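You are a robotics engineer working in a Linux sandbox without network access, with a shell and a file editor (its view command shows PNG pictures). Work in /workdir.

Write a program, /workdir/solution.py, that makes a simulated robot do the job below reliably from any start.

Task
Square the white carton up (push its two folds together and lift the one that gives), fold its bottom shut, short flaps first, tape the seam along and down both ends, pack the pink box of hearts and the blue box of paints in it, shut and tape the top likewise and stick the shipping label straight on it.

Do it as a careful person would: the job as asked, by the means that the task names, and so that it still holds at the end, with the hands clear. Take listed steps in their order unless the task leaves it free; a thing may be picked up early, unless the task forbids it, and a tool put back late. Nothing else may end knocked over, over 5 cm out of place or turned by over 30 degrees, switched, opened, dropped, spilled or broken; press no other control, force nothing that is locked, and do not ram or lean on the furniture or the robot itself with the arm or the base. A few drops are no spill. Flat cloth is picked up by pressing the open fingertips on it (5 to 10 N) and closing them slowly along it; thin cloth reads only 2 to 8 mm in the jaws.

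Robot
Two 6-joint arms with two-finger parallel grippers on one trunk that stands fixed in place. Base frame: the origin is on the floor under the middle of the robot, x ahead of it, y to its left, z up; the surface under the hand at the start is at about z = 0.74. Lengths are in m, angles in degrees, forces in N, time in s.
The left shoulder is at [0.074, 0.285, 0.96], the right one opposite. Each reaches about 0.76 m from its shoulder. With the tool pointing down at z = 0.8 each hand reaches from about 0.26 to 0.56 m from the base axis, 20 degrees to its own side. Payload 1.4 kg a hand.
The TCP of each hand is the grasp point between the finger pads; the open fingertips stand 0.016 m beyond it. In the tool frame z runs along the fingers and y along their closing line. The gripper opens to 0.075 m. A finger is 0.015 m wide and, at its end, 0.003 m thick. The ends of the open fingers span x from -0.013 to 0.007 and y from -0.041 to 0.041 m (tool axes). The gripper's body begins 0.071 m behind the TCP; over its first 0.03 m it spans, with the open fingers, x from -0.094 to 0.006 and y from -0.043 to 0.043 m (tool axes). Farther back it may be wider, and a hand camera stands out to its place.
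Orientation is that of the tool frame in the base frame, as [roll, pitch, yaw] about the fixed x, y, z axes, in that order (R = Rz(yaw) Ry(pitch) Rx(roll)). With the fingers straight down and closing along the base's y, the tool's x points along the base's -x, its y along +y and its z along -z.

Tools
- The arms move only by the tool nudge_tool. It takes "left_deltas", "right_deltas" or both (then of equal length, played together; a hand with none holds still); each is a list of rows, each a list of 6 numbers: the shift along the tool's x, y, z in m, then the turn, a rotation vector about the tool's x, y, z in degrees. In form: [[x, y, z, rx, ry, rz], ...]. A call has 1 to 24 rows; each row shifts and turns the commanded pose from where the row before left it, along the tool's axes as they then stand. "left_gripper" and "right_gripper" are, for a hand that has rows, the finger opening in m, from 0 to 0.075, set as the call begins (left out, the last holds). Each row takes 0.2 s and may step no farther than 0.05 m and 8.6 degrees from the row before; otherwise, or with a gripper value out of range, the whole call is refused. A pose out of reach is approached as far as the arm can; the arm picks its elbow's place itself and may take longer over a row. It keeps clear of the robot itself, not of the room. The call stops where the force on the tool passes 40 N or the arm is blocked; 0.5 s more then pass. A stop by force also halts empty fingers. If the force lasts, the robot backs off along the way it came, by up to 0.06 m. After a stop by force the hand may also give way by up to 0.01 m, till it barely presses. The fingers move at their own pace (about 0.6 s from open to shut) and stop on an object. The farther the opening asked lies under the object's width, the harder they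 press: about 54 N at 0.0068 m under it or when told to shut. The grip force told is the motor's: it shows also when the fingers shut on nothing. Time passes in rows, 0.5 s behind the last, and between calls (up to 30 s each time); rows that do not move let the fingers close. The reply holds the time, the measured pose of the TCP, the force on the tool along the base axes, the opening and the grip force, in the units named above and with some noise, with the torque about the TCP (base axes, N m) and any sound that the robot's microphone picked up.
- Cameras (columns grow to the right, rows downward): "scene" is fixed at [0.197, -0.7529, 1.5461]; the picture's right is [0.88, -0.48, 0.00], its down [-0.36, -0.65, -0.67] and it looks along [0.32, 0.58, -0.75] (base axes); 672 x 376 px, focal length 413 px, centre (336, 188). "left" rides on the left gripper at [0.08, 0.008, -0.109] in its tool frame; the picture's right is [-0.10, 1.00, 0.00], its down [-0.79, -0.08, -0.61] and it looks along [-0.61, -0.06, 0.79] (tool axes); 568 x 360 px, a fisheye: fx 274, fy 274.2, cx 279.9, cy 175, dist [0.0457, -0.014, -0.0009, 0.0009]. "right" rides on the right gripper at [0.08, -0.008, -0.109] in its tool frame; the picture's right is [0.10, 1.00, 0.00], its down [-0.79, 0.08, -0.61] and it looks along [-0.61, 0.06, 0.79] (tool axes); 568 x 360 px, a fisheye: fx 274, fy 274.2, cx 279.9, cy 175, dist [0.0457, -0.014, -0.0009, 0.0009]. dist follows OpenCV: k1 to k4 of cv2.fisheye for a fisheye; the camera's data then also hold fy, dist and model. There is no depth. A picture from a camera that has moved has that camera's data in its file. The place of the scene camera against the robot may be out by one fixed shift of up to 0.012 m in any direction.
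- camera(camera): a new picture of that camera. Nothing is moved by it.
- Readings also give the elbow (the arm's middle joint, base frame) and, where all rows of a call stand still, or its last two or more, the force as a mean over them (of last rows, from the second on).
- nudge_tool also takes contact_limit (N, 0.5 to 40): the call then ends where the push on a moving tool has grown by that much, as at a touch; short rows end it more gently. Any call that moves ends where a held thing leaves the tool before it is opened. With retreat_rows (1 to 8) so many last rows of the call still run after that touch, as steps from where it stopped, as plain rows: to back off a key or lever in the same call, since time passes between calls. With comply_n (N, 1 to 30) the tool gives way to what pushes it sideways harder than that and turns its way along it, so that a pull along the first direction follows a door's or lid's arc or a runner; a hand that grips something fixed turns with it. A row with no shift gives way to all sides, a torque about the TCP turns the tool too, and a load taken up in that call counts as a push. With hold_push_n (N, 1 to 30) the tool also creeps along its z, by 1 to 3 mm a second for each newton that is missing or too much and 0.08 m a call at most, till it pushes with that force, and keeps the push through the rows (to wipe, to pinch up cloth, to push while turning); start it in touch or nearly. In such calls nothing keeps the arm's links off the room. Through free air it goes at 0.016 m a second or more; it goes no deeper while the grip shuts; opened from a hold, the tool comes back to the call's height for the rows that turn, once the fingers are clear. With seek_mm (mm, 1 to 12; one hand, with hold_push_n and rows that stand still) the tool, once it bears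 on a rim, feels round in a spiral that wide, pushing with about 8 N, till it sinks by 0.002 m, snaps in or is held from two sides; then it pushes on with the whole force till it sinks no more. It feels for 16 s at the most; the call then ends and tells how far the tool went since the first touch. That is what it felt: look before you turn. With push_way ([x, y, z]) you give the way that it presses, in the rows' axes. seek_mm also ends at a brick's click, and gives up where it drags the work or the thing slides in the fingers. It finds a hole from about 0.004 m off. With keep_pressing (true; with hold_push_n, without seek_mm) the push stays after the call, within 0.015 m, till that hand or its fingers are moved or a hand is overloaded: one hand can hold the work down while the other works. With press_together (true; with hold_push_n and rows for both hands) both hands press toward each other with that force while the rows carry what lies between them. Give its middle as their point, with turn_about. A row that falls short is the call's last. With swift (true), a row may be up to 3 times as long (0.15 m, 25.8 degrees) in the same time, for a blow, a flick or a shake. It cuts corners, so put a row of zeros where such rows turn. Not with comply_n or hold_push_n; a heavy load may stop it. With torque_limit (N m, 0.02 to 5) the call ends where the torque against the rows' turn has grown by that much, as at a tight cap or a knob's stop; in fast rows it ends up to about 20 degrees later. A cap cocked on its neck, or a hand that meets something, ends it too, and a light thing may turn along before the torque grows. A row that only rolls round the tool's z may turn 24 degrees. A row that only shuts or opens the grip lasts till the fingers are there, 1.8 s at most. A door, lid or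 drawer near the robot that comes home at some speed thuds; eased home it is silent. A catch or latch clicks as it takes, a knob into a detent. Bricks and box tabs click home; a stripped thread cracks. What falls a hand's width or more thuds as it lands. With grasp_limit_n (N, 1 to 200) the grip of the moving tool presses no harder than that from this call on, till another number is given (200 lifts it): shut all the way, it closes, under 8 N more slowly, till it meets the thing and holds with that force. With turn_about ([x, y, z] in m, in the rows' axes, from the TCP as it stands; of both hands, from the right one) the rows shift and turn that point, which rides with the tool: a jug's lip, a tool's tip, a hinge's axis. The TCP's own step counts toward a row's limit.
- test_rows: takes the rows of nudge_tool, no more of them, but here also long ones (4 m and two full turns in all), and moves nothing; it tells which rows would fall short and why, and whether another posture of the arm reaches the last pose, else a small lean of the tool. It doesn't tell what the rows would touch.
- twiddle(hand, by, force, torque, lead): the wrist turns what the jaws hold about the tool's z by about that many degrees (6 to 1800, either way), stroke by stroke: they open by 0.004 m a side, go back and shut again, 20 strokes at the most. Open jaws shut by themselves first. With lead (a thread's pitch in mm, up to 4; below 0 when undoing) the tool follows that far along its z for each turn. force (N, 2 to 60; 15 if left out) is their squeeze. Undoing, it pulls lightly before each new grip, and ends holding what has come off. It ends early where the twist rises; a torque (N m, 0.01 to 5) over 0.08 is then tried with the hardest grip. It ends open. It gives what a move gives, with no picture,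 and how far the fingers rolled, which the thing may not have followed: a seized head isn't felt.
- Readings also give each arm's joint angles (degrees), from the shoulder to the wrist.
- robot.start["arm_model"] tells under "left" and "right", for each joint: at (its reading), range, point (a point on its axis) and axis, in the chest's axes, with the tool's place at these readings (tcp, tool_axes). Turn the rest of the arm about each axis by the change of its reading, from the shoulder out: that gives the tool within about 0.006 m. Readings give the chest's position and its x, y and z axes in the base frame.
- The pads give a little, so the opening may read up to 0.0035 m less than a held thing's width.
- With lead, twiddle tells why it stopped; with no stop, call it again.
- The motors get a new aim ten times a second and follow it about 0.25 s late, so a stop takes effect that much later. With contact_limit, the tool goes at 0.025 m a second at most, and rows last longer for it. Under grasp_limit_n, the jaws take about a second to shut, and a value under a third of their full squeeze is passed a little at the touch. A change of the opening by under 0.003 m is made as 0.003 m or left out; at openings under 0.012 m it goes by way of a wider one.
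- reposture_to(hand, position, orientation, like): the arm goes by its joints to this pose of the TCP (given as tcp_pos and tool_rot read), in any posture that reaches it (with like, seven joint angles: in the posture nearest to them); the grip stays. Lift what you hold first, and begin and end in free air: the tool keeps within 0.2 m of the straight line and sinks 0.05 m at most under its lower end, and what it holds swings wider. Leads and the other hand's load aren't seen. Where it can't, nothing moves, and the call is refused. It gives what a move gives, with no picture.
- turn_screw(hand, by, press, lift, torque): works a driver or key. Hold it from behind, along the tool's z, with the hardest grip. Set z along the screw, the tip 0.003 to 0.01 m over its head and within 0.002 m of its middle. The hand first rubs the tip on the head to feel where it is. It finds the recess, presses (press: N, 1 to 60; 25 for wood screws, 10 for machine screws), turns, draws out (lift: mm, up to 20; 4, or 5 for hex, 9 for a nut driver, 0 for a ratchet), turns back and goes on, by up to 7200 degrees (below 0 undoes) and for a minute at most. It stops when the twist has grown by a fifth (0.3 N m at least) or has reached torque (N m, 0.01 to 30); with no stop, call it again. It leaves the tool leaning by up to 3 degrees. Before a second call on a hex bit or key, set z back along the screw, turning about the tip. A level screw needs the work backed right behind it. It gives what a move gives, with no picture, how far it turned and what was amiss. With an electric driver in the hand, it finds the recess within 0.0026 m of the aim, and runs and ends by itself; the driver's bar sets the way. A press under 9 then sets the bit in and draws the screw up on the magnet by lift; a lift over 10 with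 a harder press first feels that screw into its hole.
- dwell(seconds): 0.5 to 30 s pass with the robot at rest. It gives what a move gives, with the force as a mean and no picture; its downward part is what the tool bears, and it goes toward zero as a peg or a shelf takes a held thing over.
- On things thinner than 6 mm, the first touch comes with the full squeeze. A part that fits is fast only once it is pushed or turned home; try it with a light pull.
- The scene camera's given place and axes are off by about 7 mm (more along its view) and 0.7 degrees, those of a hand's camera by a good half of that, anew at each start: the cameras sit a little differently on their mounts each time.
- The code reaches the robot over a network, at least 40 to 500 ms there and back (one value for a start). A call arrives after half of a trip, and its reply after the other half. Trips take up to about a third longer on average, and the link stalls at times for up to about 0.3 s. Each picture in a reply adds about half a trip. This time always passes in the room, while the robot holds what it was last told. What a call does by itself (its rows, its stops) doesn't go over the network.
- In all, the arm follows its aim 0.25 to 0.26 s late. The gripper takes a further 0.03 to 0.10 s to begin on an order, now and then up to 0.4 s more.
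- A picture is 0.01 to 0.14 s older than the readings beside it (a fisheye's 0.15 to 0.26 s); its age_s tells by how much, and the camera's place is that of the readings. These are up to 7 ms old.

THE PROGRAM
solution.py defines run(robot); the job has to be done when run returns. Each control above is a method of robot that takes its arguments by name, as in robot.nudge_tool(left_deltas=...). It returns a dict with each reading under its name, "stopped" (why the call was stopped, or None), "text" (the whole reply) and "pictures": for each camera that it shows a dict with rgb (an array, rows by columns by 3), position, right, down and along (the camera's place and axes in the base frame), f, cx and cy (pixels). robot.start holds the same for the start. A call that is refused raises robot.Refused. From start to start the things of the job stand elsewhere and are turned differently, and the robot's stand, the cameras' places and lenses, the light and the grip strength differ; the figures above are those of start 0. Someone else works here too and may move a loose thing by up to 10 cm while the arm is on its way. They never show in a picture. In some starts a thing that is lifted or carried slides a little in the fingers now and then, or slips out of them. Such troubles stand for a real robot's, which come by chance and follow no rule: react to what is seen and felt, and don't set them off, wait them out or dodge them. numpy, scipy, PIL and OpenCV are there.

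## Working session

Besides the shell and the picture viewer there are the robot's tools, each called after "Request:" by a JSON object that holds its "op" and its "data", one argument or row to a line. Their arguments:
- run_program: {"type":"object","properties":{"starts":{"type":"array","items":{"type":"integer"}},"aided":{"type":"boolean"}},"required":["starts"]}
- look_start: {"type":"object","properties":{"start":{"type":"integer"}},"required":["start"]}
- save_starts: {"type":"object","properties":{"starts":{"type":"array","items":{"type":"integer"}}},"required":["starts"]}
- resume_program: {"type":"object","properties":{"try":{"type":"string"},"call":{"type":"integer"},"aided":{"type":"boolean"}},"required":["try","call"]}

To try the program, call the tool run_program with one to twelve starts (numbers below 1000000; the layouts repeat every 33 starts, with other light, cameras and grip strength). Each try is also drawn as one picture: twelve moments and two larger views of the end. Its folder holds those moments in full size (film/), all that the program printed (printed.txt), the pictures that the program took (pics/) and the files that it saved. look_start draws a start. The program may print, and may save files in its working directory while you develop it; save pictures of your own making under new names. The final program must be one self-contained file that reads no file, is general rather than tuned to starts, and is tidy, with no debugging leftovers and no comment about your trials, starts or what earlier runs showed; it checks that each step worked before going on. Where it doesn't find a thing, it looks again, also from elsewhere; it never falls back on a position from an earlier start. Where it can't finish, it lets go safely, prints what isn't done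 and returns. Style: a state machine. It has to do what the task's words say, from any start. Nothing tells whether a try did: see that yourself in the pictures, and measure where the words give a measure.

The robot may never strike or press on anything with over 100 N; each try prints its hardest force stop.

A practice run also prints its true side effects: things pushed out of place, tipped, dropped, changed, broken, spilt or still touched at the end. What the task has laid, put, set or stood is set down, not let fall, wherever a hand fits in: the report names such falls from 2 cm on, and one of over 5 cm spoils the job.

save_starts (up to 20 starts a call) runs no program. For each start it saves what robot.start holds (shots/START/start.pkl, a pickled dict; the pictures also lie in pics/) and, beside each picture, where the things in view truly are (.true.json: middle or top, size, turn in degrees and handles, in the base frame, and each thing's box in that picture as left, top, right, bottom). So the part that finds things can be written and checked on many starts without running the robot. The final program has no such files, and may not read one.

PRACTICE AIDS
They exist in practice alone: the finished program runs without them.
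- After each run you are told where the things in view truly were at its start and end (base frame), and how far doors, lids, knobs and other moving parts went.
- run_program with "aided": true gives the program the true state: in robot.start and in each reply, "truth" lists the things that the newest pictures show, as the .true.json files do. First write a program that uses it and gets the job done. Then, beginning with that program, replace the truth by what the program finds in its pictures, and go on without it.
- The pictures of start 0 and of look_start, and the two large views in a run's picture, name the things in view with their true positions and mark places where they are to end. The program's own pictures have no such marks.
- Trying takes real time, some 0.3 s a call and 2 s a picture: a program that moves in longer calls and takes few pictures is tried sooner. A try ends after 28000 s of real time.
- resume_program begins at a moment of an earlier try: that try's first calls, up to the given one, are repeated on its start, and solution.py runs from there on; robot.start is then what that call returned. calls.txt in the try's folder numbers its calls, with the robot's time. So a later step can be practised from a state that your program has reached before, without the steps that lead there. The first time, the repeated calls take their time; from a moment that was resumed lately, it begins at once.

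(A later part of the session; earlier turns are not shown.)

```bash
cd /workdir && cat src/c_vision.py src/d_fitting.py src/e_things.py
```

```text
# ---------------------------------------------------------------- pictures and calibration

def camera_axes(picture):
    return frame(vec(*picture['along']), vec(*picture['right']))


class View:
    """A picture, its camera, and the spheres of the arms that may hide things in it."""

    def __init__(self, camera, picture, arms):
        self.camera, self.rgb, self.arms = camera, np.ascontiguousarray(picture['rgb']), arms
        self.position, self.axes = vec(*picture['position']), camera_axes(picture)
        self.focal = vec(picture['f'], picture.get('fy', picture['f']))
        self.centre = vec(picture['cx'], picture['cy'])
        self.lens = np.r_[picture['dist'][::-1], 1] if picture.get('model') == 'fisheye' else None
        self.size = vec(*self.rgb.shape[1::-1])
        self.read = self.q = None
        self.free = self.free_pixels()

    def project(self, points):
        local = (points - self.position) @ self.axes
        if self.lens is None:
            return self.centre + self.focal * local[..., :2] / np.maximum(local[..., 2:], 1e-3)
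        radius = np.maximum(norm(local[..., :2]), 1e-9)
        angle = np.minimum(np.arctan2(radius, local[..., 2]), 1.5)
        return self.centre + self.focal * local[..., :2] * (angle * np.polyval(self.lens, angle ** 2) / radius)[..., None]

    def local_rays(self, pixels):
        flat = (pixels - self.centre) / self.focal
        if self.lens is None:
            return unit(np.concatenate([flat, np.ones_like(flat[..., :1])], -1))
        radius = angle = norm(flat)[..., None]
        for _ in range(6):
            angle = radius / np.polyval(self.lens, angle ** 2)
        return np.concatenate([unit(flat) * np.sin(angle), np.cos(angle)], -1)

    def on_plane(self, pixels, z):
        rays = self.local_rays(pixels) @ self.axes.T
        return self.position + rays * (z - self.position[2]) / np.minimum(rays[..., 2:], -1e-3)

    def free_pixels(self):
        """A mask of the pixels that show neither the arms nor the rim of the lens."""
        width, height = self.size.astype(int)
        pixels = np.stack(np.meshgrid(np.arange(1.5, width, 4), np.arange(1.5, height, 4)), -1)
        rays = self.local_rays(pixels)
        middles = (self.arms[:, :3] - self.position) @ self.axes
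        apart = norm(middles) > 0.045
        middles, radii = middles[apart], self.arms[apart, 3] + 0.002 + 0.006 * (norm(middles[apart]) > 0.25)
        along = rays @ middles.T
        hidden = ((along > 0) & (norm(middles) ** 2 - along ** 2 < radii ** 2)).any(-1)
        if self.lens is not None:
            hidden |= rays[..., 2] < cos(60)
        return cv2.resize((~hidden).astype(np.uint8), (width, height), interpolation=cv2.INTER_NEAREST)

    def sample(self, image, pixels):
        """Values of an image of this view at pixels of any shape; 0 outside of it."""
        flat = pixels.reshape(-1, 2).astype(np.float32)
        padded = np.pad(flat, ((0, -len(flat) % 256), (0, 0))).reshape(-1, 256, 2)
        values = cv2.remap(image, padded, None, cv2.INTER_LINEAR).reshape(-1, *image.shape[2:])
        return values[:len(flat)].reshape(*pixels.shape[:-1], *image.shape[2:])

    def shows(self, points):
        return self.sample(self.free, self.project(points)) > 0


def table_grid(z, step):
    return np.stack([*np.meshgrid(np.arange(0.1, 0.9, step), np.arange(-0.8, 0.6, step)), ], -1) @ [X, Y] + z * Z


def features(view):
    """Pixels and descriptors of marks, found in the picture as it is and as seen from straight above."""
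    sift = cv2.SIFT_create(900, contrastThreshold=0.012, enable_precise_upscale=True)
    grey = cv2.cvtColor(view.rgb, cv2.COLOR_RGB2GRAY)
    grid = table_grid(TABLE, 0.0015)[::-1]
    pixels, distance = view.project(grid), norm(grid - view.position)
    sharp = distance ** 2 < 0.004 * view.focal[0] * (view.position[2] - TABLE)
    found = []
    for image, mask, lookup in ((grey, view.free, None),
                                (view.sample(grey, pixels), view.sample(view.free, pixels) * sharp, pixels)):
        keys, descriptors = sift.detectAndCompute(image, cv2.erode(mask.astype(np.uint8), np.ones((7, 7))))
        if len(keys) < 2:
            found.append(None)
            continue
        spots = np.float32([key.pt for key in keys])
        if lookup is not None:
            spots = cv2.remap(np.float32(lookup), spots[None], None, cv2.INTER_LINEAR)[0]
        found.append((spots, np.sqrt(descriptors / descriptors.sum(1, keepdims=True))))
    return found


def matched_rays(views):
    """For each mark seen in two views: their numbers, and the two rays in the cameras' axes."""
    marks, matches = [features(view) for view in views], []
    for i, j in combinations(range(len(views)), 2):
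        for first, second in zip(marks[i], marks[j]):
            if not first or not second or norm(views[i].position - views[j].position) < 0.04:
                continue
            unlike = 1 - first[1] @ second[1].T
            best, (least, runner_up) = unlike.argmin(1), np.partition(unlike, 1, axis=1)[:, :2].T
            good = (unlike.argmin(0)[best] == np.arange(len(best))) & (least < 0.55 * runner_up) & (least < 0.1)
            matches.append(np.c_[np.tile([i, j], (good.sum(), 1)), views[i].local_rays(first[0][good]),
                                 views[j].local_rays(second[0][best[good]])])
    matches = np.vstack(matches)
    return matches[:, :2].astype(int), matches[:, 2:].reshape(-1, 2, 3)


def calibrate(rig, views):
    """Finds the joints' offsets and the cameras' true poses by making all rays to the same marks meet.

    Gives the marks as points in space.
    """
    pairs, local = matched_rays(views)
    scene = next(view for view in views if view.camera == 'scene')
    given_scene, count = (scene.position, scene.axes), len(views)
    arm_doubt = [1.2, 0.6, 0.6, 3, 3, 3] + [0.004] * 3 + [0.4] * 3
    doubt = np.array(arm_doubt * 2 + [0.01] * 3 + [0.7] * 3 + ([0.0005] * 3 + [0.13] * 3) * count)
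    state = np.zeros(len(doubt))
    for tolerance in [*np.geomspace(0.05, 0.0015, 16), *[0.0015] * 4]:
        chain = np.zeros((count, 6, len(state)))
        rig.scene_pose = given_scene[0] + state[24:27], turn(state[27:30]) @ given_scene[1]
        for arm, part in zip(rig.arms.values(), state[:24].reshape(2, 12)):
            arm.offset = part[:6].copy()
            arm.mount = arm.given_mount[0] + part[6:9], turn(part[9:]) @ arm.given_mount[1]
        for k, view in enumerate(views):
            rig.place(view)
            if view.camera == 'scene':
                chain[k, :, 24:30] = np.eye(6)
            else:
                side, first = SIDES[view.camera], 12 * (view.camera == 'right')
                chain[k, :, first:first + 6] = jacobian(side, view.q, view.position) * np.repeat([np.radians(1), 1], 3)[:, None]
                chain[k, :, first + 6:first + 12] = np.kron(np.eye(2), forward(side, view.q)[1])
            own = slice(30 + 6 * k, 36 + 6 * k)
            chain[k, :, own] = np.eye(6)
            view.position, view.axes = view.position + state[own][:3], turn(state[own][3:]) @ view.axes
        origins = np.array([view.position for view in views])[pairs]
        a, b = np.einsum('nkij,nkj->kni', np.array([view.axes for view in views])[pairs], local)
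        base = origins[:, 1] - origins[:, 0]
        across_a, across_b, normal = np.cross(base, a), np.cross(base, b), np.cross(a, b)
        scale = np.hypot(norm(across_a), norm(across_b))[:, None]
        miss = (normal * base).sum(1, keepdims=True) / scale
        by_shift = normal / scale - miss * (np.cross(a, across_a) + np.cross(b, across_b)) / scale ** 2
        slopes = np.zeros((len(pairs), count, 6))
        rows = np.arange(len(pairs))
        slopes[rows, pairs[:, 0]] = np.c_[-by_shift, np.radians(np.cross(across_b, a)) / scale]
        slopes[rows, pairs[:, 1]] = np.c_[by_shift, np.radians(np.cross(b, across_a)) / scale]
        weight = 0.5 / tolerance / (1 + (miss / tolerance) ** 2)
        slopes, chain = slopes.reshape(len(pairs), -1) * weight, chain.reshape(6 * count, -1)
        state -= np.linalg.solve(chain.T @ (slopes.T @ slopes) @ chain + np.diag(doubt ** -2),
                                 chain.T @ (slopes.T @ (miss * weight)[:, 0]) + state / doubt ** 2)
    good = np.abs(miss[:, 0]) < 0.002
    support = np.bincount(pairs[good].ravel(), minlength=count)
    for camera in ('left', 'right', 'scene'):
        if np.median([n for n, view in zip(support, views) if view.camera == camera]) < 40:
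            raise Setback(f'the {camera} camera could not be calibrated')
    for arm in rig.arms.values():
        arm.locate()
        arm.aim = arm.here()
    depth = (across_b * normal).sum(1) / np.maximum(norm(normal) ** 2, 1e-9)
    return (origins[:, 0] + depth[:, None] * a)[good & (norm(normal) > 0.2) & (depth > 0.05)]


# ---------------------------------------------------------------- fitting shapes to pictures

# For each colour, a mix of red, green and blue that is higher on the thing than round it.
CONTRAST = {'white': (-0.6, 0, 1.2), 'red': (0.6, -1.2, 0.6), 'blue': (-0.6, 0, 0.6), 'dark': (-0.5, -0.3, 0)}


def likeness(view, colour):
    """How much each pixel looks like a colour, from 0 to 1."""
    red, green, blue = np.moveaxis(cv2.GaussianBlur(view.rgb.astype(np.float32), (0, 0), 0.7) + 6, -1, 0)
    warm, cool = np.log(red / green), np.log(blue / green)

    def over(value, limit, width):
        return np.clip((value - limit) / width + 0.5, 0, 1)

    grey = over(0.15, np.maximum(np.abs(warm), np.abs(cool)), 0.08) * over(0.2, warm - cool, 0.1)
    rosy = over(warm + cool, 0.22, 0.15) * over(warm, 0.1, 0.1) * over(red, 60, 20)
    sky = over(cool - warm, 0.5, 0.2) * over(blue, 60, 20)
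    return {'white': grey * over(green, 95, 30), 'red': rosy, 'blue': sky,
            'dark': over(100, np.maximum(red, green), 30) * over(0.3, np.abs(warm - cool), 0.2),
            'wood': over(warm - cool, 0.24, 0.1) * over(-0.1, cool, 0.08) * over(warm, 0.03, 0.06),
            'tape': over(warm - cool, 0.6, 0.2) * over(-0.2, cool, 0.1)}[colour]


def fused(views, colour, points):
    """The likeness of points to a colour, as a mean over the views that show them, and the weight of it."""
    total, weight = np.zeros((2, *points.shape[:-1]), np.float32)
    for view in views:
        pixels = view.project(points)
        shown = view.sample(view.free, pixels) * np.float32(unit(view.position - points)[..., 2] ** 2)
        total += shown * view.sample(likeness(view, colour), pixels)
        weight += shown
    return total / np.maximum(weight, 1e-3), weight


def search(views, layers, reach, allowed, period=180):
    """The place (x, y, bearing) on the table where a pattern shows best.

    Each layer is a colour, a height and a function that weighs points (along, across) of the pattern.
    """
    step = 0.004
    grid = table_grid(0, step)
    seen = []
    for colour, z, _ in layers:
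        share, weight = fused(views, colour, grid + z * Z)
        seen.append(np.float32((share - 0.4) * np.minimum(weight * 3, 1)))
    offsets = step * np.arange(-int(reach / step), int(reach / step) + 1)
    patch, best = np.stack(np.meshgrid(offsets, offsets), -1), (-np.inf, None)
    for bearing in range(0, period, 5):
        along, across = np.moveaxis(patch @ turn(Z, bearing)[:2, :2], -1, 0)
        score = 0
        for image, (_, _, pattern) in zip(seen, layers):
            kernel = np.float32(pattern(along, across))
            score += cv2.filter2D(image, -1, kernel / np.abs(kernel).sum(), borderType=cv2.BORDER_CONSTANT)
        score = np.where(allowed(grid), score, -1)
        if score.max() > best[0]:
            best = score.max(), vec(*grid.reshape(-1, 3)[score.argmax(), :2], bearing)
    return best[1]


def within(along, across, length, width):
    return (np.abs(along) < length / 2) & (np.abs(across) < width / 2)


def rectangle(length, width, rim=0.016):
    return lambda along, across: (2.0 * within(along, across, length, width)
                                  - within(along, across, length + 2 * rim, width + 2 * rim))


def box_faces(low, high):
    corners = np.array(list(product(*zip(low, high))), float)
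    return corners[[[0, 1, 3, 2], [4, 5, 7, 6], [0, 1, 5, 4], [2, 3, 7, 6], [0, 2, 6, 4], [1, 3, 7, 5]]]


def disc_faces(middle, radius):
    rim = middle + radius * np.array([heading(angle) for angle in range(0, 390, 15)])
    return np.array([[middle, *rim[k:k + 3]] for k in range(0, 24, 2)])


def posed(faces, place):
    return faces @ turn(Z, place[2]).T + at_height(place, 0)


def meets(faces, origin, rays):
    """How far along each ray the first of some four-cornered faces is met."""
    sides = np.roll(faces, -1, 1) - faces
    normals = unit(np.cross(faces[:, 2] - faces[:, 0], faces[:, 3] - faces[:, 1]))
    inward = np.cross(normals[:, None], sides)
    with np.errstate(divide='ignore', invalid='ignore'):
        depth = ((faces[:, 0] - origin) * normals).sum(1) / (rays @ normals.T)
        depths_inside = ((origin - faces) * inward).sum(-1) + depth[..., None] * np.einsum('nc,fkc->nfk', rays, inward)
    return np.where((depths_inside >= -1e-9).all(-1) & (depth > 0), depth, np.inf).min(1)


def edge_points(faces, counts):
    edge = np.repeat(np.arange(len(counts)), counts)
    share = (np.arange(len(edge)) - np.repeat(np.cumsum(counts) - counts, counts) + 0.5) / counts[edge]
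    starts, ends = faces.reshape(-1, 3)[edge], np.roll(faces, -1, 1).reshape(-1, 3)[edge]
    return starts + (ends - starts) * share[:, None], unit(ends - starts)


def outline_evidence(shape, state, spread, views, colour, reach):
    """Across each point of a shape's outline: how strong an edge shows, and how the state moves the point."""
    faces = shape(state)
    counts = np.ceil(norm(np.roll(faces, -1, 1) - faces).ravel() / 0.008).astype(int)
    points, tangents = edge_points(faces, counts)
    moved = np.array([(edge_points(shape(state + 0.01 * change), counts)[0] - points) * 100
                      for change in np.diag(spread)])
    offsets = np.linspace(-reach, reach, 49)
    strengths, slopes = [], []
    for view in views:
        rays = points - view.position
        inward = unit(np.cross(rays, tangents))
        ahead, behind = (np.isfinite(meets(faces, view.position, unit(rays + side * inward)))
                         for side in (0.0015, -0.0015))
        inward[behind] *= -1
        use = (ahead != behind) & view.shows(points) & view.shows(points - 0.004 * inward)
        if not use.any():
            continue
        span = np.maximum(reach / 20, 1.2 * norm(rays[use]) / view.focal[0])[:, None]
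        image = cv2.GaussianBlur(view.rgb @ np.float32(CONTRAST[colour]), (0, 0), 0.7)
        inner, outer = (view.project(points[use, None] + inward[use, None] * (offsets + side * span)[..., None])
                        for side in (1, -1))
        rise = np.maximum(view.sample(image, inner) - view.sample(image, outer) - 3, 0)
        rise *= view.sample(view.free, inner) * view.sample(view.free, outer)
        strengths.append(rise / (rise + 20))
        slopes.append((moved[:, use] * inward[use]).sum(-1).T)
    if not strengths:
        return np.zeros((0, len(offsets)), np.float32), np.zeros((0, len(state)))
    return np.float32(np.vstack(strengths)), np.vstack(slopes)


@dataclass
class Fit:
    """A shape's state, the share of its outline that shows there, and the doubt that is left in each number."""
    state: np.ndarray
    support: float
    doubt: np.ndarray


def fit(shape, guess, spread, views, colour):
    """Moves a shape, a function from a state to faces, until its outline lies on the pictures' edges."""
    random = np.random.default_rng(0)
    state, spread = vec(*guess), vec(*spread)
    for reach in (0.036, 0.018, 0.008, 0.005):
        strength, slopes = outline_evidence(shape, state, spread, views, colour, reach)
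        if len(strength) < 12:
            return Fit(state, 0.0, spread)
        smooth = cv2.GaussianBlur(strength, (0, 1), 2.0 if reach > 0.01 else 3.0)
        rows, steps = np.arange(len(smooth)), slopes * 24 / reach
        covariance = np.linalg.inv(steps.T @ steps / len(steps) / 8 ** 2 + np.eye(len(state)))
        change = np.zeros(len(state))
        for _ in range(9):
            tries = random.multivariate_normal(change, covariance, 300, method='eigh')
            tries[0] = change
            places = np.clip(24 + tries @ steps.T, 0, 47.99)
            cells, part = places.astype(int), places % 1
            score = (smooth[rows, cells] * (1 - part) + smooth[rows, cells + 1] * part).sum(1)
            score -= 0.5 * norm(tries + (state - guess) / spread) ** 2
            elite = tries[np.argsort(-score)[:25]]
            change, covariance = elite[:5].mean(0), 0.25 * covariance + 0.75 * np.atleast_2d(np.cov(elite.T))
        state = state + change * spread
    found = cv2.dilate(strength, np.ones((1, 15)))[rows, np.clip(24 + steps @ change, 0, 48).astype(int)] > 0.35
    information = slopes[found].T @ slopes[found] / 0.004 ** 2 + np.eye(len(state))
    return Fit(state, found.mean(), spread * np.sqrt(np.diag(np.linalg.inv(information))))


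# ---------------------------------------------------------------- the things

LENGTH, WIDTH, HEIGHT, CARD = 0.2, 0.14, 0.1, 0.0035
LONG_FLAP, SHORT_FLAP = 0.07, 0.066
SHEET = vec(LENGTH + WIDTH, HEIGHT + 2 * LONG_FLAP, 0.011)
BOXES = {'pink box': (vec(0.115, 0.055, 0.04), 'red'), 'blue box': (vec(0.12, 0.048, 0.035), 'blue')}
LABEL = vec(0.1, 0.06, 0)
FEEDER = vec(0.12, 0.118, 0.075)
FEEDER_BEHIND_LABEL = 0.033

# The gun's frame has its origin where the handle is gripped, x toward the roller and z up as it lies.
GUN_HEIGHT = TABLE + 0.029
GUN_ROLLER, GUN_ROLL = vec(0.192, -0.029, 0), vec(0.085, 0.031, 0)
GUN_FACES = np.vstack([box_faces((-0.098, -0.011, -0.015), (0.022, 0.011, 0.015)),
                       disc_faces(GUN_ROLL + 0.026 * Z, 0.038)])


def anywhere(points):
    return (np.abs(points[..., 1] + 0.1) < 0.65) & (points[..., 0] < 0.78)


def near(place, distance):
    return lambda points: norm(points[..., :2] - place[:2]) < distance


def sheet_shape(place):
    return posed(box_faces((*-SHEET[:2] / 2, TABLE + 0.001), (*SHEET[:2] / 2, TABLE + 0.009)), place)


def find_sheet(views, allowed):
    """The flat carton's middle, and the bearing from its short upper panel to its long one."""
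    guess = search(views, [('white', TABLE + 0.008, rectangle(*SHEET[:2], 0.03))], 0.25, allowed)
    found = fit(sheet_shape, guess, (0.01, 0.01, 4), views, 'white')
    slit = np.array([(u, w * side, TABLE + 0.008) for u in np.linspace(-0.036, -0.024, 9)
                     for w in np.linspace(0.06, 0.11, 10) for side in (1, -1)])
    darkness = []
    for bearing in (0, 180):
        points = posed(slit, found.state + bearing * Z)
        shades = [view.sample(view.rgb, view.project(points))[view.shows(points), 1] for view in views]
        darkness.append(np.mean([1 - np.percentile(s, 15) / np.percentile(s, 85) for s in shades if len(s) > 40] or 0))
    found.state[2] = wrap(found.state[2] + 180 * np.argmax(darkness))
    return found


def box_shape(name, base=TABLE):
    size = BOXES[name][0]
    return lambda place: posed(box_faces((*-size[:2] / 2, base), (*size[:2] / 2, base + size[2])), place)


def find_box(name, views, allowed):
    size, colour = BOXES[name]
    layers = [(colour, TABLE + size[2] - 0.004,
               lambda along, across: rectangle(*size[:2] + 0.006)(along, across) - within(along, across, *size[:2] - 0.014)),
              ('white', TABLE + size[2], lambda along, across: within(along, across, *size[:2] - 0.016))]
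    guess = search(views, [layers[0]] * 3 + [layers[1]], 0.09, allowed)
    return fit(box_shape(name), guess, (0.008, 0.008, 8), views, colour)


def gun_shape(place):
    return posed(GUN_FACES + GUN_HEIGHT * Z, place)


def find_gun(views, allowed):
    def core(along, across):
        radius = np.hypot(along - GUN_ROLL[0], across - GUN_ROLL[1])
        return 2.0 * (radius < 0.036) - (radius < 0.054)

    layers = [('red', GUN_HEIGHT + 0.026, core),
              ('red', GUN_HEIGHT + 0.012, lambda along, across: rectangle(0.12, 0.026)(along + 0.038, across))]
    return fit(gun_shape, search(views, layers, 0.15, allowed, 360), (0.008, 0.008, 5), views, 'red')


def label_shape(z):
    return lambda place: posed(box_faces((*-LABEL[:2] / 2, z), (*LABEL[:2] / 2, z))[-1:], place)


def find_label(views, allowed):
    """The label on its feeder: its middle, and the bearing from its free end into the feeder."""
    z = TABLE + FEEDER[2]

    def surround(along, across):
        return within(along - FEEDER_BEHIND_LABEL, across, *FEEDER[1::-1]) * 1.0 - within(along, across, *LABEL[:2])

    layers = [('white', z, rectangle(*LABEL[:2])), ('dark', z, lambda *where: np.maximum(surround(*where), 0))]
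    return fit(label_shape(z), search(views, layers, 0.12, allowed, 360), (0.008, 0.008, 6), views, 'white')


def find_table_edge(views):
    """How far ahead of the robot the table begins."""
    grid = table_grid(TABLE, 0.004)
    grid = grid[np.abs(grid[:, 0, 1] + 0.1) < 0.45]
    share, weight = fused(views, 'wood', grid)
    profile = (share * weight).sum(0) / np.maximum(weight.sum(0), 1e-3)
    return grid[0, np.argmax(profile > 0.3), 0]
```

```bash
cd /workdir && cat steps.py && cat ctl.py
```

```text
from ctl import *
U=P(0,-1,0)
def ways(*a): return {h:[x[h] for x in a] for h in SIDE}
def clamp(m,u,th,beta,roll,out=0.0,F=0):
    v=np.cross(Z,u);o={};b=np.radians(beta);a=np.radians(th)
    for h in SIDE:
        n=u*SIDE[h];e=v*np.cos(a)-Z*np.sin(a)
        R=frame(n*np.cos(b)+e*np.sin(b),x=e*np.cos(b)-n*np.sin(b))@Rz(-SIDE[h]*roll)
        o[h]=Aim(m-n*(0.104+out),R,TIP,n*F+Z*0.35*(F>0))
    return o
def shove(b,m,u,m2,u2):
    k=(75,38,20)
    b.travel(**clamp(m+Z*0.02,u,*k,0.04),grip={'left':0.0,'right':0.0})
    b.move(**clamp(m,u,*k,0.01));b.move(**clamp(m,u,*k,0,5),gain=0)
    b.move(**clamp(m2,u2,*k,0,5),gain=0,step=0.015,tag='drag')
    b.move(**clamp(m2,u2,*k,0.025),free=True)
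def flip(b,m,u,top=0.895):
    K=lambda t: (48+14*t,15,-20+152*t)
    b.travel(**clamp(m+Z*0.01,u,50,25,-10,0.025),grip={'left':0.0,'right':0.0},tag='pre')
    b.move(2,**clamp(m,u,*K(0),0.01),tag='near')
    b.move(**clamp(m,u,*K(0),0.0,3),gain=0,tag='touch')
    b.move(**clamp(m,u,*K(0),0.0,7),gain=0,tag='clamp')
    w=np.linalg.norm(b.left.point()-b.right.point())/2-0.104;hi=m*[1,1,0]+Z*top;lo=hi+Z*(0.812-top)
    b.move(**clamp(hi,u,*K(0),w,7),gain=0,step=0.015,tag='lift')
    for T in np.linspace(0,1,21)[1:].reshape(4,5):
        b.move(**ways(*[clamp(hi,u,*K(t),w,7) for t in T]),gain=0,tag='turned')
    b.snap('scene')
    b.move(**clamp(lo+Z*0.015,u,*K(1),w,7),gain=0,step=0.015,tag='low')
    b.move(**clamp(lo-Z*0.008,u,*K(1),w,7),gain=0,tag='down')
    b.move(**clamp(lo,u,*K(1),0.01),free=True,tag='ease')
    b.move(**ways(clamp(lo,u,*K(1),0.03),clamp(lo+Z*0.05,u,62,28,100,0.05),clamp(lo+Z*0.10,u,70,40,20,0.07)),free=True,tag='off');b.snap('scene')
def outward(h,p,az,tilt):
    d=unit((p-P(0.06,0.3*SIDE[h],0))*[1,1,0]);return rv(np.cross(d,Z)*np.radians(tilt))@tool(az,0)
def pick(b,look,top):
    for attempt in range(3):
        p,az=look();a=Aim(P(p[0],p[1],top-0.004),tool(az,0),O3)
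        b.travel(left=a.by(Z*0.07).but(R=outward('left',p,az,6)),grip={'left':0.075});b.move(left=a.by(Z*0.035))
        if np.linalg.norm((look()[0]-p)[:2])<0.006: break
    b.move(2,left=a,tag='at')
    print(b.grip(left=0.0,limit=15))
    b.left.weight=0.7;b.move(left=a.by(Z*0.06).but(R=outward('left',p,az,6)),free=True,tag='up')
def put(b,p,az,top):
    a=Aim(P(p[0],p[1],top-0.004),tool(az,0),O3)
    b.travel(left=a.by(Z*0.06));b.move(left=a.by(Z*0.01));b.move(left=a,gain=0,tag='put');b.left.weight=0
    b.grip(left=0.075);b.move(left=a.by(Z*0.07),free=True)
def pack(b,c,u,top):
    az=azim(u);v=np.cross(Z,u);p=c*[1,1,0]-u*0.022
    A=lambda z,t,lean: Aim(p+Z*z,outward('left',p,0,t)@tool(0,0).T@tool(az,-lean),O3)
    b.travel(left=[Aim(P(0.36,0.25,0.965),tool(az/2,15),O3),A(0.965,20,0)]);b.move(left=A(0.965,20,0),tag='over');b.snap('left')
    b.move(left=[A(0.92,12,0),A(0.88,6,2),A(top+0.03,1,7)],step=0.015,tag='in');b.move(left=A(top,1,7),gain=0,tag='down')
    b.left.weight=0;b.grip(left=min(0.075,b.left.gap+0.016));b.snap('left')
    b.move(left=[A(0.88,6,2),A(0.92,12,0),A(0.965,20,0)],step=0.02,free=True,tag='out')
OTHER={'left':'right','right':'left'}
def pad(R,d,gap): return TIP+P(0,np.sign(-d@R[:,1])*gap/2,0)
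def padpush(b,h,hinge,d,R,a1,gap=0.06,r=0.05,F=4.5,tag='p'):
    AT=pad(R,d,gap);o=OTHER[h];hold=b.arms[o].aim
    def at(a,r,F=0):
        a=np.radians(a);return Aim(hinge+r*(np.sin(a)*d+np.cos(a)*Z),R,AT,F*(np.cos(a)*d-np.sin(a)*Z))
    b.move(**{h:Aim(hinge-d*0.02+Z*0.052,R,AT)},grip={h:gap},tag=tag+'pre')
    for A in np.array_split(np.linspace(0,a1,13),3):
        b.move(**{h:[at(a,r,F*min(1,0.3+a/30)) for a in A],o:[hold.but(F=hold.F-d*3*np.clip(min(a/15,np.cos(np.radians(a))*1.2),0,1)) for a in A]},gain=0.3,tag=(tag,round(A[-1])))
    p=b.arms[h].point(AT)
    b.move(**{h:[Aim(p+Z*0.02,R,AT),Aim(p*[1,1,0]+Z*(hinge[2]+0.06),R,AT)],o:hold},free=True,tag=tag+'rel')
def shortflaps(b,where):
    c,u,v=where();phi=azim(u)
    RR=tool(phi+90,28);RL=rv(-v*np.radians(22))@tool(phi+90,20);far=c+u*0.102-Z*0.004;near=c-u*0.102-Z*0.004
    b.travel(right=Aim(far+Z*0.10,RR),left=Aim(near+Z*0.10-u*0.02,RL,pad(RL,u,0.06)),grip={'left':0.06,'right':0.06})
    b.move(2,right=Aim(far+Z*0.035,RR));print(b.grip(right=0.0))
    b.move(right=Aim(far+Z*0.035,RR,F=-Z*3),gain=0,tag='pinch')
    padpush(b,'left',near,u,RL,112,tag='near')
    c,u,v=where();near=c-u*0.102-Z*0.004;far=c+u*0.102-Z*0.004
    b.move(left=[Aim(near-u*0.04+Z*0.05,RL),Aim(near-u*0.025-Z*0.015,RL)],grip={'left':0.0},free=True)
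    b.move(left=Aim(near-u*0.004-Z*0.015,RL),tag='stop')
    b.move(right=Aim(far+Z*0.045,RR),gain=0,grip={'right':0.06},still=4)
    padpush(b,'right',far,-u,RR,112,tag='far')
    b.move(left=[Aim(near-u*0.03-Z*0.01,RL),Aim(near-u*0.05+Z*0.06,RL)],right=Aim(far+u*0.04+Z*0.09,RR),free=True,tag='off')
def rollaim(c,u,h,lam,g,ins=0.035,ip=0.014,z=0,F=0,soft=False,tilt=68):
    lam=max(lam,15*(h=='right'));s=SIDE[h];e=-s;v=np.cross(Z,u);R0=tool(azim(s*u)+0.15*lam*(h=='left'),tilt);R=rv(R0[:,2]*np.radians(lam))@R0
    d=ins/np.sin(np.radians(tilt));at=P(0.007,np.sign(-s*v@R0[:,1])*g/2,0.016-d)
    return Aim(c+e*u*0.1+s*v*(0.071-ip)+Z*(z-0.002+0.008*np.sin(np.radians(lam))),R,at,-Z*F,[Z] if soft else ())
def longflaps(b,where):
    c,u,v=where()
    A=lambda *a,**k: {h:rollaim(c,u,h,*a,**k) for h in SIDE}
    pre=A(0,0.05,ip=0.025,z=0.045)
    b.travel(**{h:a.back(0.075) for h,a in pre.items()},grip={h:0.05 for h in SIDE});b.move(**{h:a.back(0.06) for h,a in pre.items()},tag='pre')
    b.move(**pre,tag='in')
    b.move(**A(0,0.05,ip=0.025,F=3),gain=0.3)
    b.move(**A(0,0.05,ip=0.025,F=7,soft=True),tag='down',gain=0.5)
    b.move(**A(0,0.022,F=7,soft=True),grip={h:0.022 for h in SIDE},tag='close',gain=0.5)
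    for lam in (20,40,58,76): b.move(**A(lam,0.022,F=7,soft=True),tag=lam,gain=0.4)
    b.left.bias[:]=0
    b.move(left=A(45,0.03,F=4,soft=True)['left'],grip={'left':0.03},gain=0.3,tag='unroll')
    b.move(left=A(10,0.05,ip=0.03,z=0.005)['left'],grip={'left':0.05},gain=0.3,tag='unroll')
    b.move(left=Aim(c-u*0.06+v*0.04+Z*0.056,tool(azim(u),60,-16)),grip={'left':0.075},free=True,tag='up')
    c2,u2,v2=where();R=tool(azim(u2),55);p=c2-u2*0.03
    b.move(left=Aim(p+Z*0.054,R@Rz(-16)),gain=0.5,tag='over')
    for z,F,k in ((0.04,2,-6),(0.028,4,0)): b.move(left=Aim(p+Z*z,R@Rz(k),F=-Z*F),gain=0.5,tag=z)
    b.right.bias[:]=0
    b.move(right=A(76,0.034,F=2,soft=True)['right'],grip={'right':0.034},gain=0,tag='ropen')
    b.move(right=A(76,0.034,z=0.003)['right'].back(0.06),free=True,tag='rout')
    for z,F in ((0.016,8),(0.006,11)): b.move(left=Aim(p+Z*z,R,F=-Z*F),grip={'left':0.06},gain=0.5,tag=z)
    b.move(left=Aim(c2,R,F=-Z*11,soft=[Z]),grip={'left':0.045},gain=0.5)
    b.move(left=Aim(c2,R,F=-Z*15,soft=[Z]),gain=0.5,tag='hold')
def takegun(b,p2,yaw):
    G2=Rz(yaw);g=Aim(p2,grasp_rev(G2),O3);r=b.right
    b.travel(right=g.by(Z*0.1),grip={'right':0.06});b.move(right=g.by(Z*0.035));b.move(2,right=g,tag='rev')
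    print(b.grip(right=0.0,limit=200));r.weight=4.5;r.cg=g.R.T@G2@P(0.075,0.02,0)
    b.move(right=g.by(Z*0.12),free=True)
def putgun(b,p2,yaw):
    r=b.right;g=Aim(p2,grasp_rev(Rz(yaw)),O3)
    b.travel(right=g.by(Z*0.12));b.move(2,right=g.by(Z*0.012));r.weight=1;b.move(right=g,gain=0);r.weight=0
    b.grip(right=0.06);b.move(right=g.by(Z*0.1),free=True)
def tape(b,where):
    c,u,v=where();d=-u;r=b.right;l=b.left;z0=c[2];phi=azim(u)
    A=lambda a,z,g,F=O3,soft=(): gaim(c+u*a+Z*z,d,g,F,soft)
    rol=lambda: np.array([u,v,Z])@(r.point(RLR)-c)
    b.travel(right=A(0.2,0.03,-15));b.move(2,right=A(0.135,-0.05,-15),tag='pre')
    b.move(right=A(0.122,-0.05,-15))
    b.move(right=A(0.115,-0.05,-15,d*4),gain=0.3,tag='touch')
    for z in (-0.03,-0.014): b.move(right=A(0.115,z,-15,d*4,[u]),gain=0.5,tag=z)
    a=rol()[0]
    b.move(right=A(a,-0.012,-15,d*1.5),gain=0.5,tag='ease')
    for i in range(4):
        b.move(right=A(a,0.018,-15,Z*1),gain=0.7,tag='up')
        if rol()[2]>0.014: break
    b.move(right=A(a-0.02,0.018,-15,d*1),gain=0.5,tag='over')
    b.move(right=A(a-0.025,0.015,-15,-Z*10),gain=0.3,tag='on')
    b.move(right=A(0.06,0.015,-12,d*1.5-Z*10,[Z]),gain=0.5,tag='top')
    h=l.here();l.aim=h
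    W=[Aim(P(0.32,0.45,0.98),tool(25,40)),Aim(P(0.42,0.40,z0+0.25),tool(10,68)),Aim(c+P(0.05,0.16,0.26),tool(-30,68)),Aim(c-v*0.03+Z*0.13,tool(phi+42,52,-20)),Aim(c-v*0.035+Z*0.02,tool(phi+44,35,-32))]
    b.move(left=[h.by(Z*0.02),h.by(Z*0.04-u*0.15)],free=True)
    b.travel(left=W[0],grip={'left':0.04},tag='away')
    for a,g in ((0.03,-5),(-0.005,5),(-0.035,20),(-0.06,38),(-0.078,56),(-0.086,72)): b.move(right=A(a,0.015,g,d*1.5-Z*(10 if g<50 else 7),[Z]),gain=0.5,tag=a)
    b.travel(left=W[1:],tag='over')
    b.move(2,left=W[-1].by(-Z*0.02).but(F=-Z*14),gain=0.3,tag='hold')
    b.snap('scene')
    z1=rol()[2]
    for a in np.arange(-0.094,-0.132,-0.006):
        b.move(right=A(a,z1,72,d*1-Z*5),gain=0,tag=round(a,3))
        if rol()[2]<z1-0.005: break
    a=rol()[0]
    for z in (-0.005,-0.02,-0.035,-0.05,-0.058): b.move(right=A(a,z,72,-Z*1.5+u*4.5,[u]),gain=0.4,tag=z)
    b.move(right=A(rol()[0],-0.058,72),gain=0.3,tag='ease')
    b.travel(left=W[::-1],step=0.03,tag='away')
    a=rol()[0];b.heard=[]
    for g in (60,50,42,34,26):
        b.move(right=A(a-0.003,-0.058,g),gain=0.5,tag=g)
        if 'snap' in ''.join(b.heard): break
    b.move(right=[A(a-0.02,-0.05,g),A(a-0.02,0.06,g)],tag='off')
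    b.travel(right=[A(0,0.07,10),A(0.2,0.05,-10)])
from lib import *
from dataclasses import dataclass, field, replace
DRY=bool(os.environ.get('DRY'))
O3=np.zeros(3)
FRICTION=np.array([0.3,0.7,1.0,0.9,0.55,0.58])
BIAS_CAP=np.array([3,4.5,4,14,12,12.])
def azim(v): return np.degrees(np.arctan2(v[1],v[0]))
@dataclass
class Aim:
    """The tool point `at` is to be at p, with the tool turned R, pushing with F; it yields along `soft`."""
    p: np.ndarray
    R: np.ndarray
    at: np.ndarray=field(default_factory=lambda: TIP)
    F: np.ndarray=field(default_factory=lambda: O3)
    soft: tuple=()
    def tcp(s): return s.p-s.R@s.at
    def but(s,**k): return replace(s,**k)
    def by(s,d): return replace(s,p=s.p+d)
    def back(s,d): return s.by(-d*s.R[:,2])
class Arm:
    def __init__(s,name):
        s.name=name;s.friction=FRICTION.copy();s.bias=np.zeros(6);s.sense=np.zeros(6);s.weight=0;s.cg=O3;s.aim=None;s.cmd=None
    def read(s,r):
        s.p=np.array(r[s.name+'_tcp_pos']);s.R=rpy(r[s.name+'_tool_rot']);s.q=ik(s.name,s.p,s.R)[0];s.gap=r[s.name+'_finger_gap']
        if s.cmd is None: s.cmd=(s.p,s.R);s.aim=s.here()
    def point(s,at=TIP): return s.p+s.R@at
    def here(s,at=TIP): return Aim(s.point(at),s.R,at)
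    def joints(s,a): return ik(s.name,a.tcp(),a.R)[0]
    def yielded(s,a,lead=0.0):
        for n in a.soft: a=a.by(n*((s.point(a.at)-a.p)@n+lead*np.sign(a.F@n)))
        return a
    def sag(s,q,a):
        w=np.r_[a.F+s.weight*Z,np.cross(a.R@a.at,a.F)+np.cross(a.R@s.cg,s.weight*Z)]
        return np.degrees(jac(s.name,q).T@w/KP)
    def push(s,at=None):
        at=s.aim.at if at is None else at
        tau=KP*np.radians(ik(s.name,*s.cmd)[0]-s.q-s.friction*s.sense-s.sag(s.q,s.here()));J=jac(s.name,s.q)
        Jp=J[:3]+np.cross(J[3:].T,s.R@at).T;w=1/np.array([0.4,1.0,1.2,0.15,0.1,0.1])
        return np.linalg.lstsq(Jp.T*w[:,None],tau*w,rcond=None)[0]
    def between(s,a,b,t,by_joints):
        if by_joints:
            p,R=fk(s.name,s.joints(a)*(1-t)+s.joints(b)*t);p=p+R@b.at
        else:
            p=(a.tcp()+a.R@b.at)*(1-t)+b.p*t;R=a.R@rv(t*logR(a.R.T@b.R))
        return Aim(p,R,b.at,a.F*(1-t)+b.F*t)
    def commands(s,aims):
        q_now=s.q.copy();s.sense=np.zeros(6);out=[]
        for a in aims:
            q,margin=ik(s.name,a.tcp(),a.R)
            if margin<0: raise RuntimeError(f'!! reach {s.name} {margin:.1f} {q.round()} {a.p.round(3)}')
            moves=np.abs(q-q_now)>0.12
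            s.sense=np.where(moves,np.sign(q-q_now),s.sense);q_now=np.where(moves,q,q_now)
            out.append(q if DRY else np.clip(q+s.sag(q,a)+s.bias+s.friction*s.sense,LO+0.5,HI-0.5))
        return out
class Rig:
    def __init__(s,robot,resume=None):
        s.r=robot;s.last=robot.start;s.n=0;s.mem={};s.arms={h:Arm(h) for h in SIDE};s.heard=[]
        if resume:
            f=open(f'/workdir/runs/{resume[0]}/log.pkl','rb');s.n=resume[1]
            while (e:=pickle.load(f))['n']!=s.n: pass
            s.last=e['last'];s.mem=e['mem']
            if 'arms' in e: s.arms=e['arms']
            else:
                for h,a in s.arms.items(): a.read(s.last);a.cmd=e['cmd'][h];a.bias=ik(h,*a.cmd)[0]-a.q
        for a in s.arms.values(): a.read(s.last)
        s.left,s.right=s.arms['left'],s.arms['right']
    def log(s,pic=None):
        s.n+=1
        with open('log.pkl','ab') as f: pickle.dump(dict(n=s.n,arms=s.arms,last={k:v for k,v in s.last.items() if k!='pictures'},mem=s.mem,pic=pic),f)
    def send(s,poses,grip,**kw):
        count=len(next(iter(poses.values())))
        for k in range(0,count,24):
            args={h+'_gripper':g for h,g in (grip or {}).items()}
            for h,way in poses.items():
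                p,R=s.arms[h].cmd;rows=[]
                for p1,R1 in way[k:k+24]:
                    rows.append([*map(float,R.T@(p1-p)),*map(float,np.degrees(logR(R.T@R1)))]);p,R=p1,R1
                args[h+'_deltas']=rows;s.arms[h].cmd=(p,R)
            s.last=s.r.nudge_tool(**args,**kw)
            for a in s.arms.values(): a.read(s.last)
            odd=[l for l in s.last['text'].split('\n') if not l.startswith(('left_','right_','time_s','chest','left joints','right joints','stops so'))]
            if odd: print('   >>',odd)
            s.heard+=[l[7:] for l in odd if l.startswith('heard')]
            if s.last['stopped']:
                for a in s.arms.values(): a.cmd=(a.p,a.R)
                s.log();return s.last['stopped']
            if k+24<count: s.log()
    def move(s,n=1,gain=0.7,step=0.03,turn=6,still=2,free=False,by_joints=False,grip=None,tag=None,left=None,right=None,again=2,**kw):
        ways={h:w if isinstance(w,list) else [w] for h,w in (('left',left),('right',right)) if w is not None}
        legs=max(map(len,ways.values()))
        for i in range(n):
            paths={h:[] for h in ways};prev={h:s.arms[h].yielded(s.arms[h].aim) for h in ways}
            for k in (range(legs) if i==0 else [legs-1]):
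                nxt={h:s.arms[h].yielded(w[min(k,len(w)-1)],0.002) for h,w in ways.items()};m=1
                for h in ways:
                    a,b=prev[h],nxt[h];ang=np.degrees(np.linalg.norm(logR(a.R.T@b.R)))
                    if by_joints: ang=max(ang,np.abs(s.arms[h].joints(a)-s.arms[h].joints(b)).max())
                    m=max(m,int(np.ceil(np.linalg.norm(b.tcp()-a.tcp())/step)),int(np.ceil(ang/turn)))
                for h in ways: paths[h]+=[s.arms[h].between(prev[h],nxt[h],j/m,by_joints) for j in range(1,m+1)]
                prev=nxt
            for h in ways:
                s.arms[h].aim=ways[h][-1];s.arms[h].was=s.arms[h].q
                if free: s.arms[h].bias[:]=0
            Q={h:[ik(h,*s.arms[h].cmd)[0]]+s.arms[h].commands(paths[h]) for h in ways};poses={h:[] for h in ways}
            for k in range(1,len(next(iter(Q.values())))):
                m=1
                for h in ways:
                    (p0,R0_),(p1,R1)=fk(h,Q[h][k-1]),fk(h,Q[h][k])
                    m=max(m,int(np.ceil(np.linalg.norm(p1-p0)/0.046)),int(np.ceil(np.degrees(np.linalg.norm(logR(R0_.T@R1)))/8)))
                for h in ways: poses[h]+=[fk(h,Q[h][k-1]+(Q[h][k]-Q[h][k-1])*j/m) for j in range(1,m+1)]
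            for h in ways: poses[h]+=poses[h][-1:]*still
            stopped=s.send(poses,grip,**kw)
            if stopped:
                goal={h:a.aim for h,a in s.arms.items()}
                for a in s.arms.values(): a.aim=a.here(a.aim.at).but(F=a.aim.F)
                if 'held thing' in stopped and again: return s.move(n-i,gain,step,turn,still,free,by_joints,grip,tag,again=again-1,**goal,**kw)
                for h in ways: s.arms[h].bias[:]=0;s.arms[h].aim=s.arms[h].here()
                break
            for h in ways:
                a=s.arms[h];err=a.joints(a.yielded(a.aim))-a.q
                if free and not a.weight and still>=3:
                    a.friction=np.clip(a.friction+0.25*np.clip(err*a.sense,-0.6,0.6)*(np.abs(a.q-a.was)>1.5),0.4*FRICTION,1.8*FRICTION)
                if not free: a.bias=np.clip(a.bias+gain*err,-BIAS_CAP,BIAS_CAP)
            s.log()
        if tag is not None: s.rep(tag,ways)
        return stopped
    def travel(s,**k): return s.move(**{**dict(free=True,by_joints=True,step=0.045,turn=8,still=3),**k})
    def grip(s,tag=None,limit=None,**g):
        s.send({h:[s.arms[h].cmd] for h in g},g,**({'grasp_limit_n':limit} if limit else {}));s.log()
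        if tag: s.rep(tag,g)
        return [s.arms[h].gap for h in g]
    def rep(s,tag,hands=SIDE):
        o=[]
        for h in hands:
            a=s.arms[h];A=a.aim
            o.append(f"{h[0]} e{((a.point(A.at)-A.p)*1000).round().astype(int).tolist()} {np.degrees(np.linalg.norm(logR(A.R.T@a.R))):.0f}d F{a.push().round().astype(int).tolist()}".replace(', ',' '))
        print(f"#{s.n} {tag}",' '.join(o),brief(s.last))
    def dwell(s,t):
        s.last=s.r.dwell(seconds=t)
        for a in s.arms.values(): a.read(s.last)
        s.log()
    def snap(s,*cams):
        for cam in cams:
            r=s.r.camera(camera=cam);pic=r['pictures'][cam]
            if 'truth' in r: s.last=dict(s.last,truth=r['truth'])
            s.log(dict({k:v for k,v in pic.items() if k!='rgb'},cam=cam))
        return pic
def grasp_rev(G,al=3):
    a=np.radians(al);gx,gz=G[:,0],G[:,2]
    return frame(-gz*np.cos(a)+gx*np.sin(a),x=gx*np.cos(a)+gz*np.sin(a))
def gunframe(d,gam):
    g=np.radians(gam);gx=-Z*np.cos(g)-d*np.sin(g);gy=-d*np.cos(g)+Z*np.sin(g)
    return np.column_stack([gx,gy,np.cross(gx,gy)])
RLR=grasp_rev(np.eye(3)).T@P(0.192,-0.029,0)
def gaim(p,d,gam,F=O3,soft=()): return Aim(p,grasp_rev(gunframe(d,gam)),RLR,np.asarray(F,float),soft)
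def gun(b):
    t=truth(b.last).get('red tape gun');return t and (t['centre'],t['yaw'],t['tilt'],t.get('handles'))
def cframe(b,end='bottom',default=None):
    if DRY: return default[0],Rz(default[1])[:,0],Rz(default[1])[:,1]
    T=truth(b.last);g={k:T.get(f'white carton {k} {end} flap') for k in ('front','back','left','right')}
    pv={k:P(*t['pivot']) for k,t in g.items() if t}
    c=(pv['front']+pv['back'])/2 if 'front' in pv and 'back' in pv else (pv['left']+pv['right'])/2+0.004*Z
    u=unit(P(*(g['back'] or g['front'])['axis'])*[1,1,0])
    if u[0]-u[1]<0: u=-u
    return c,u,np.cross(Z,u)
```

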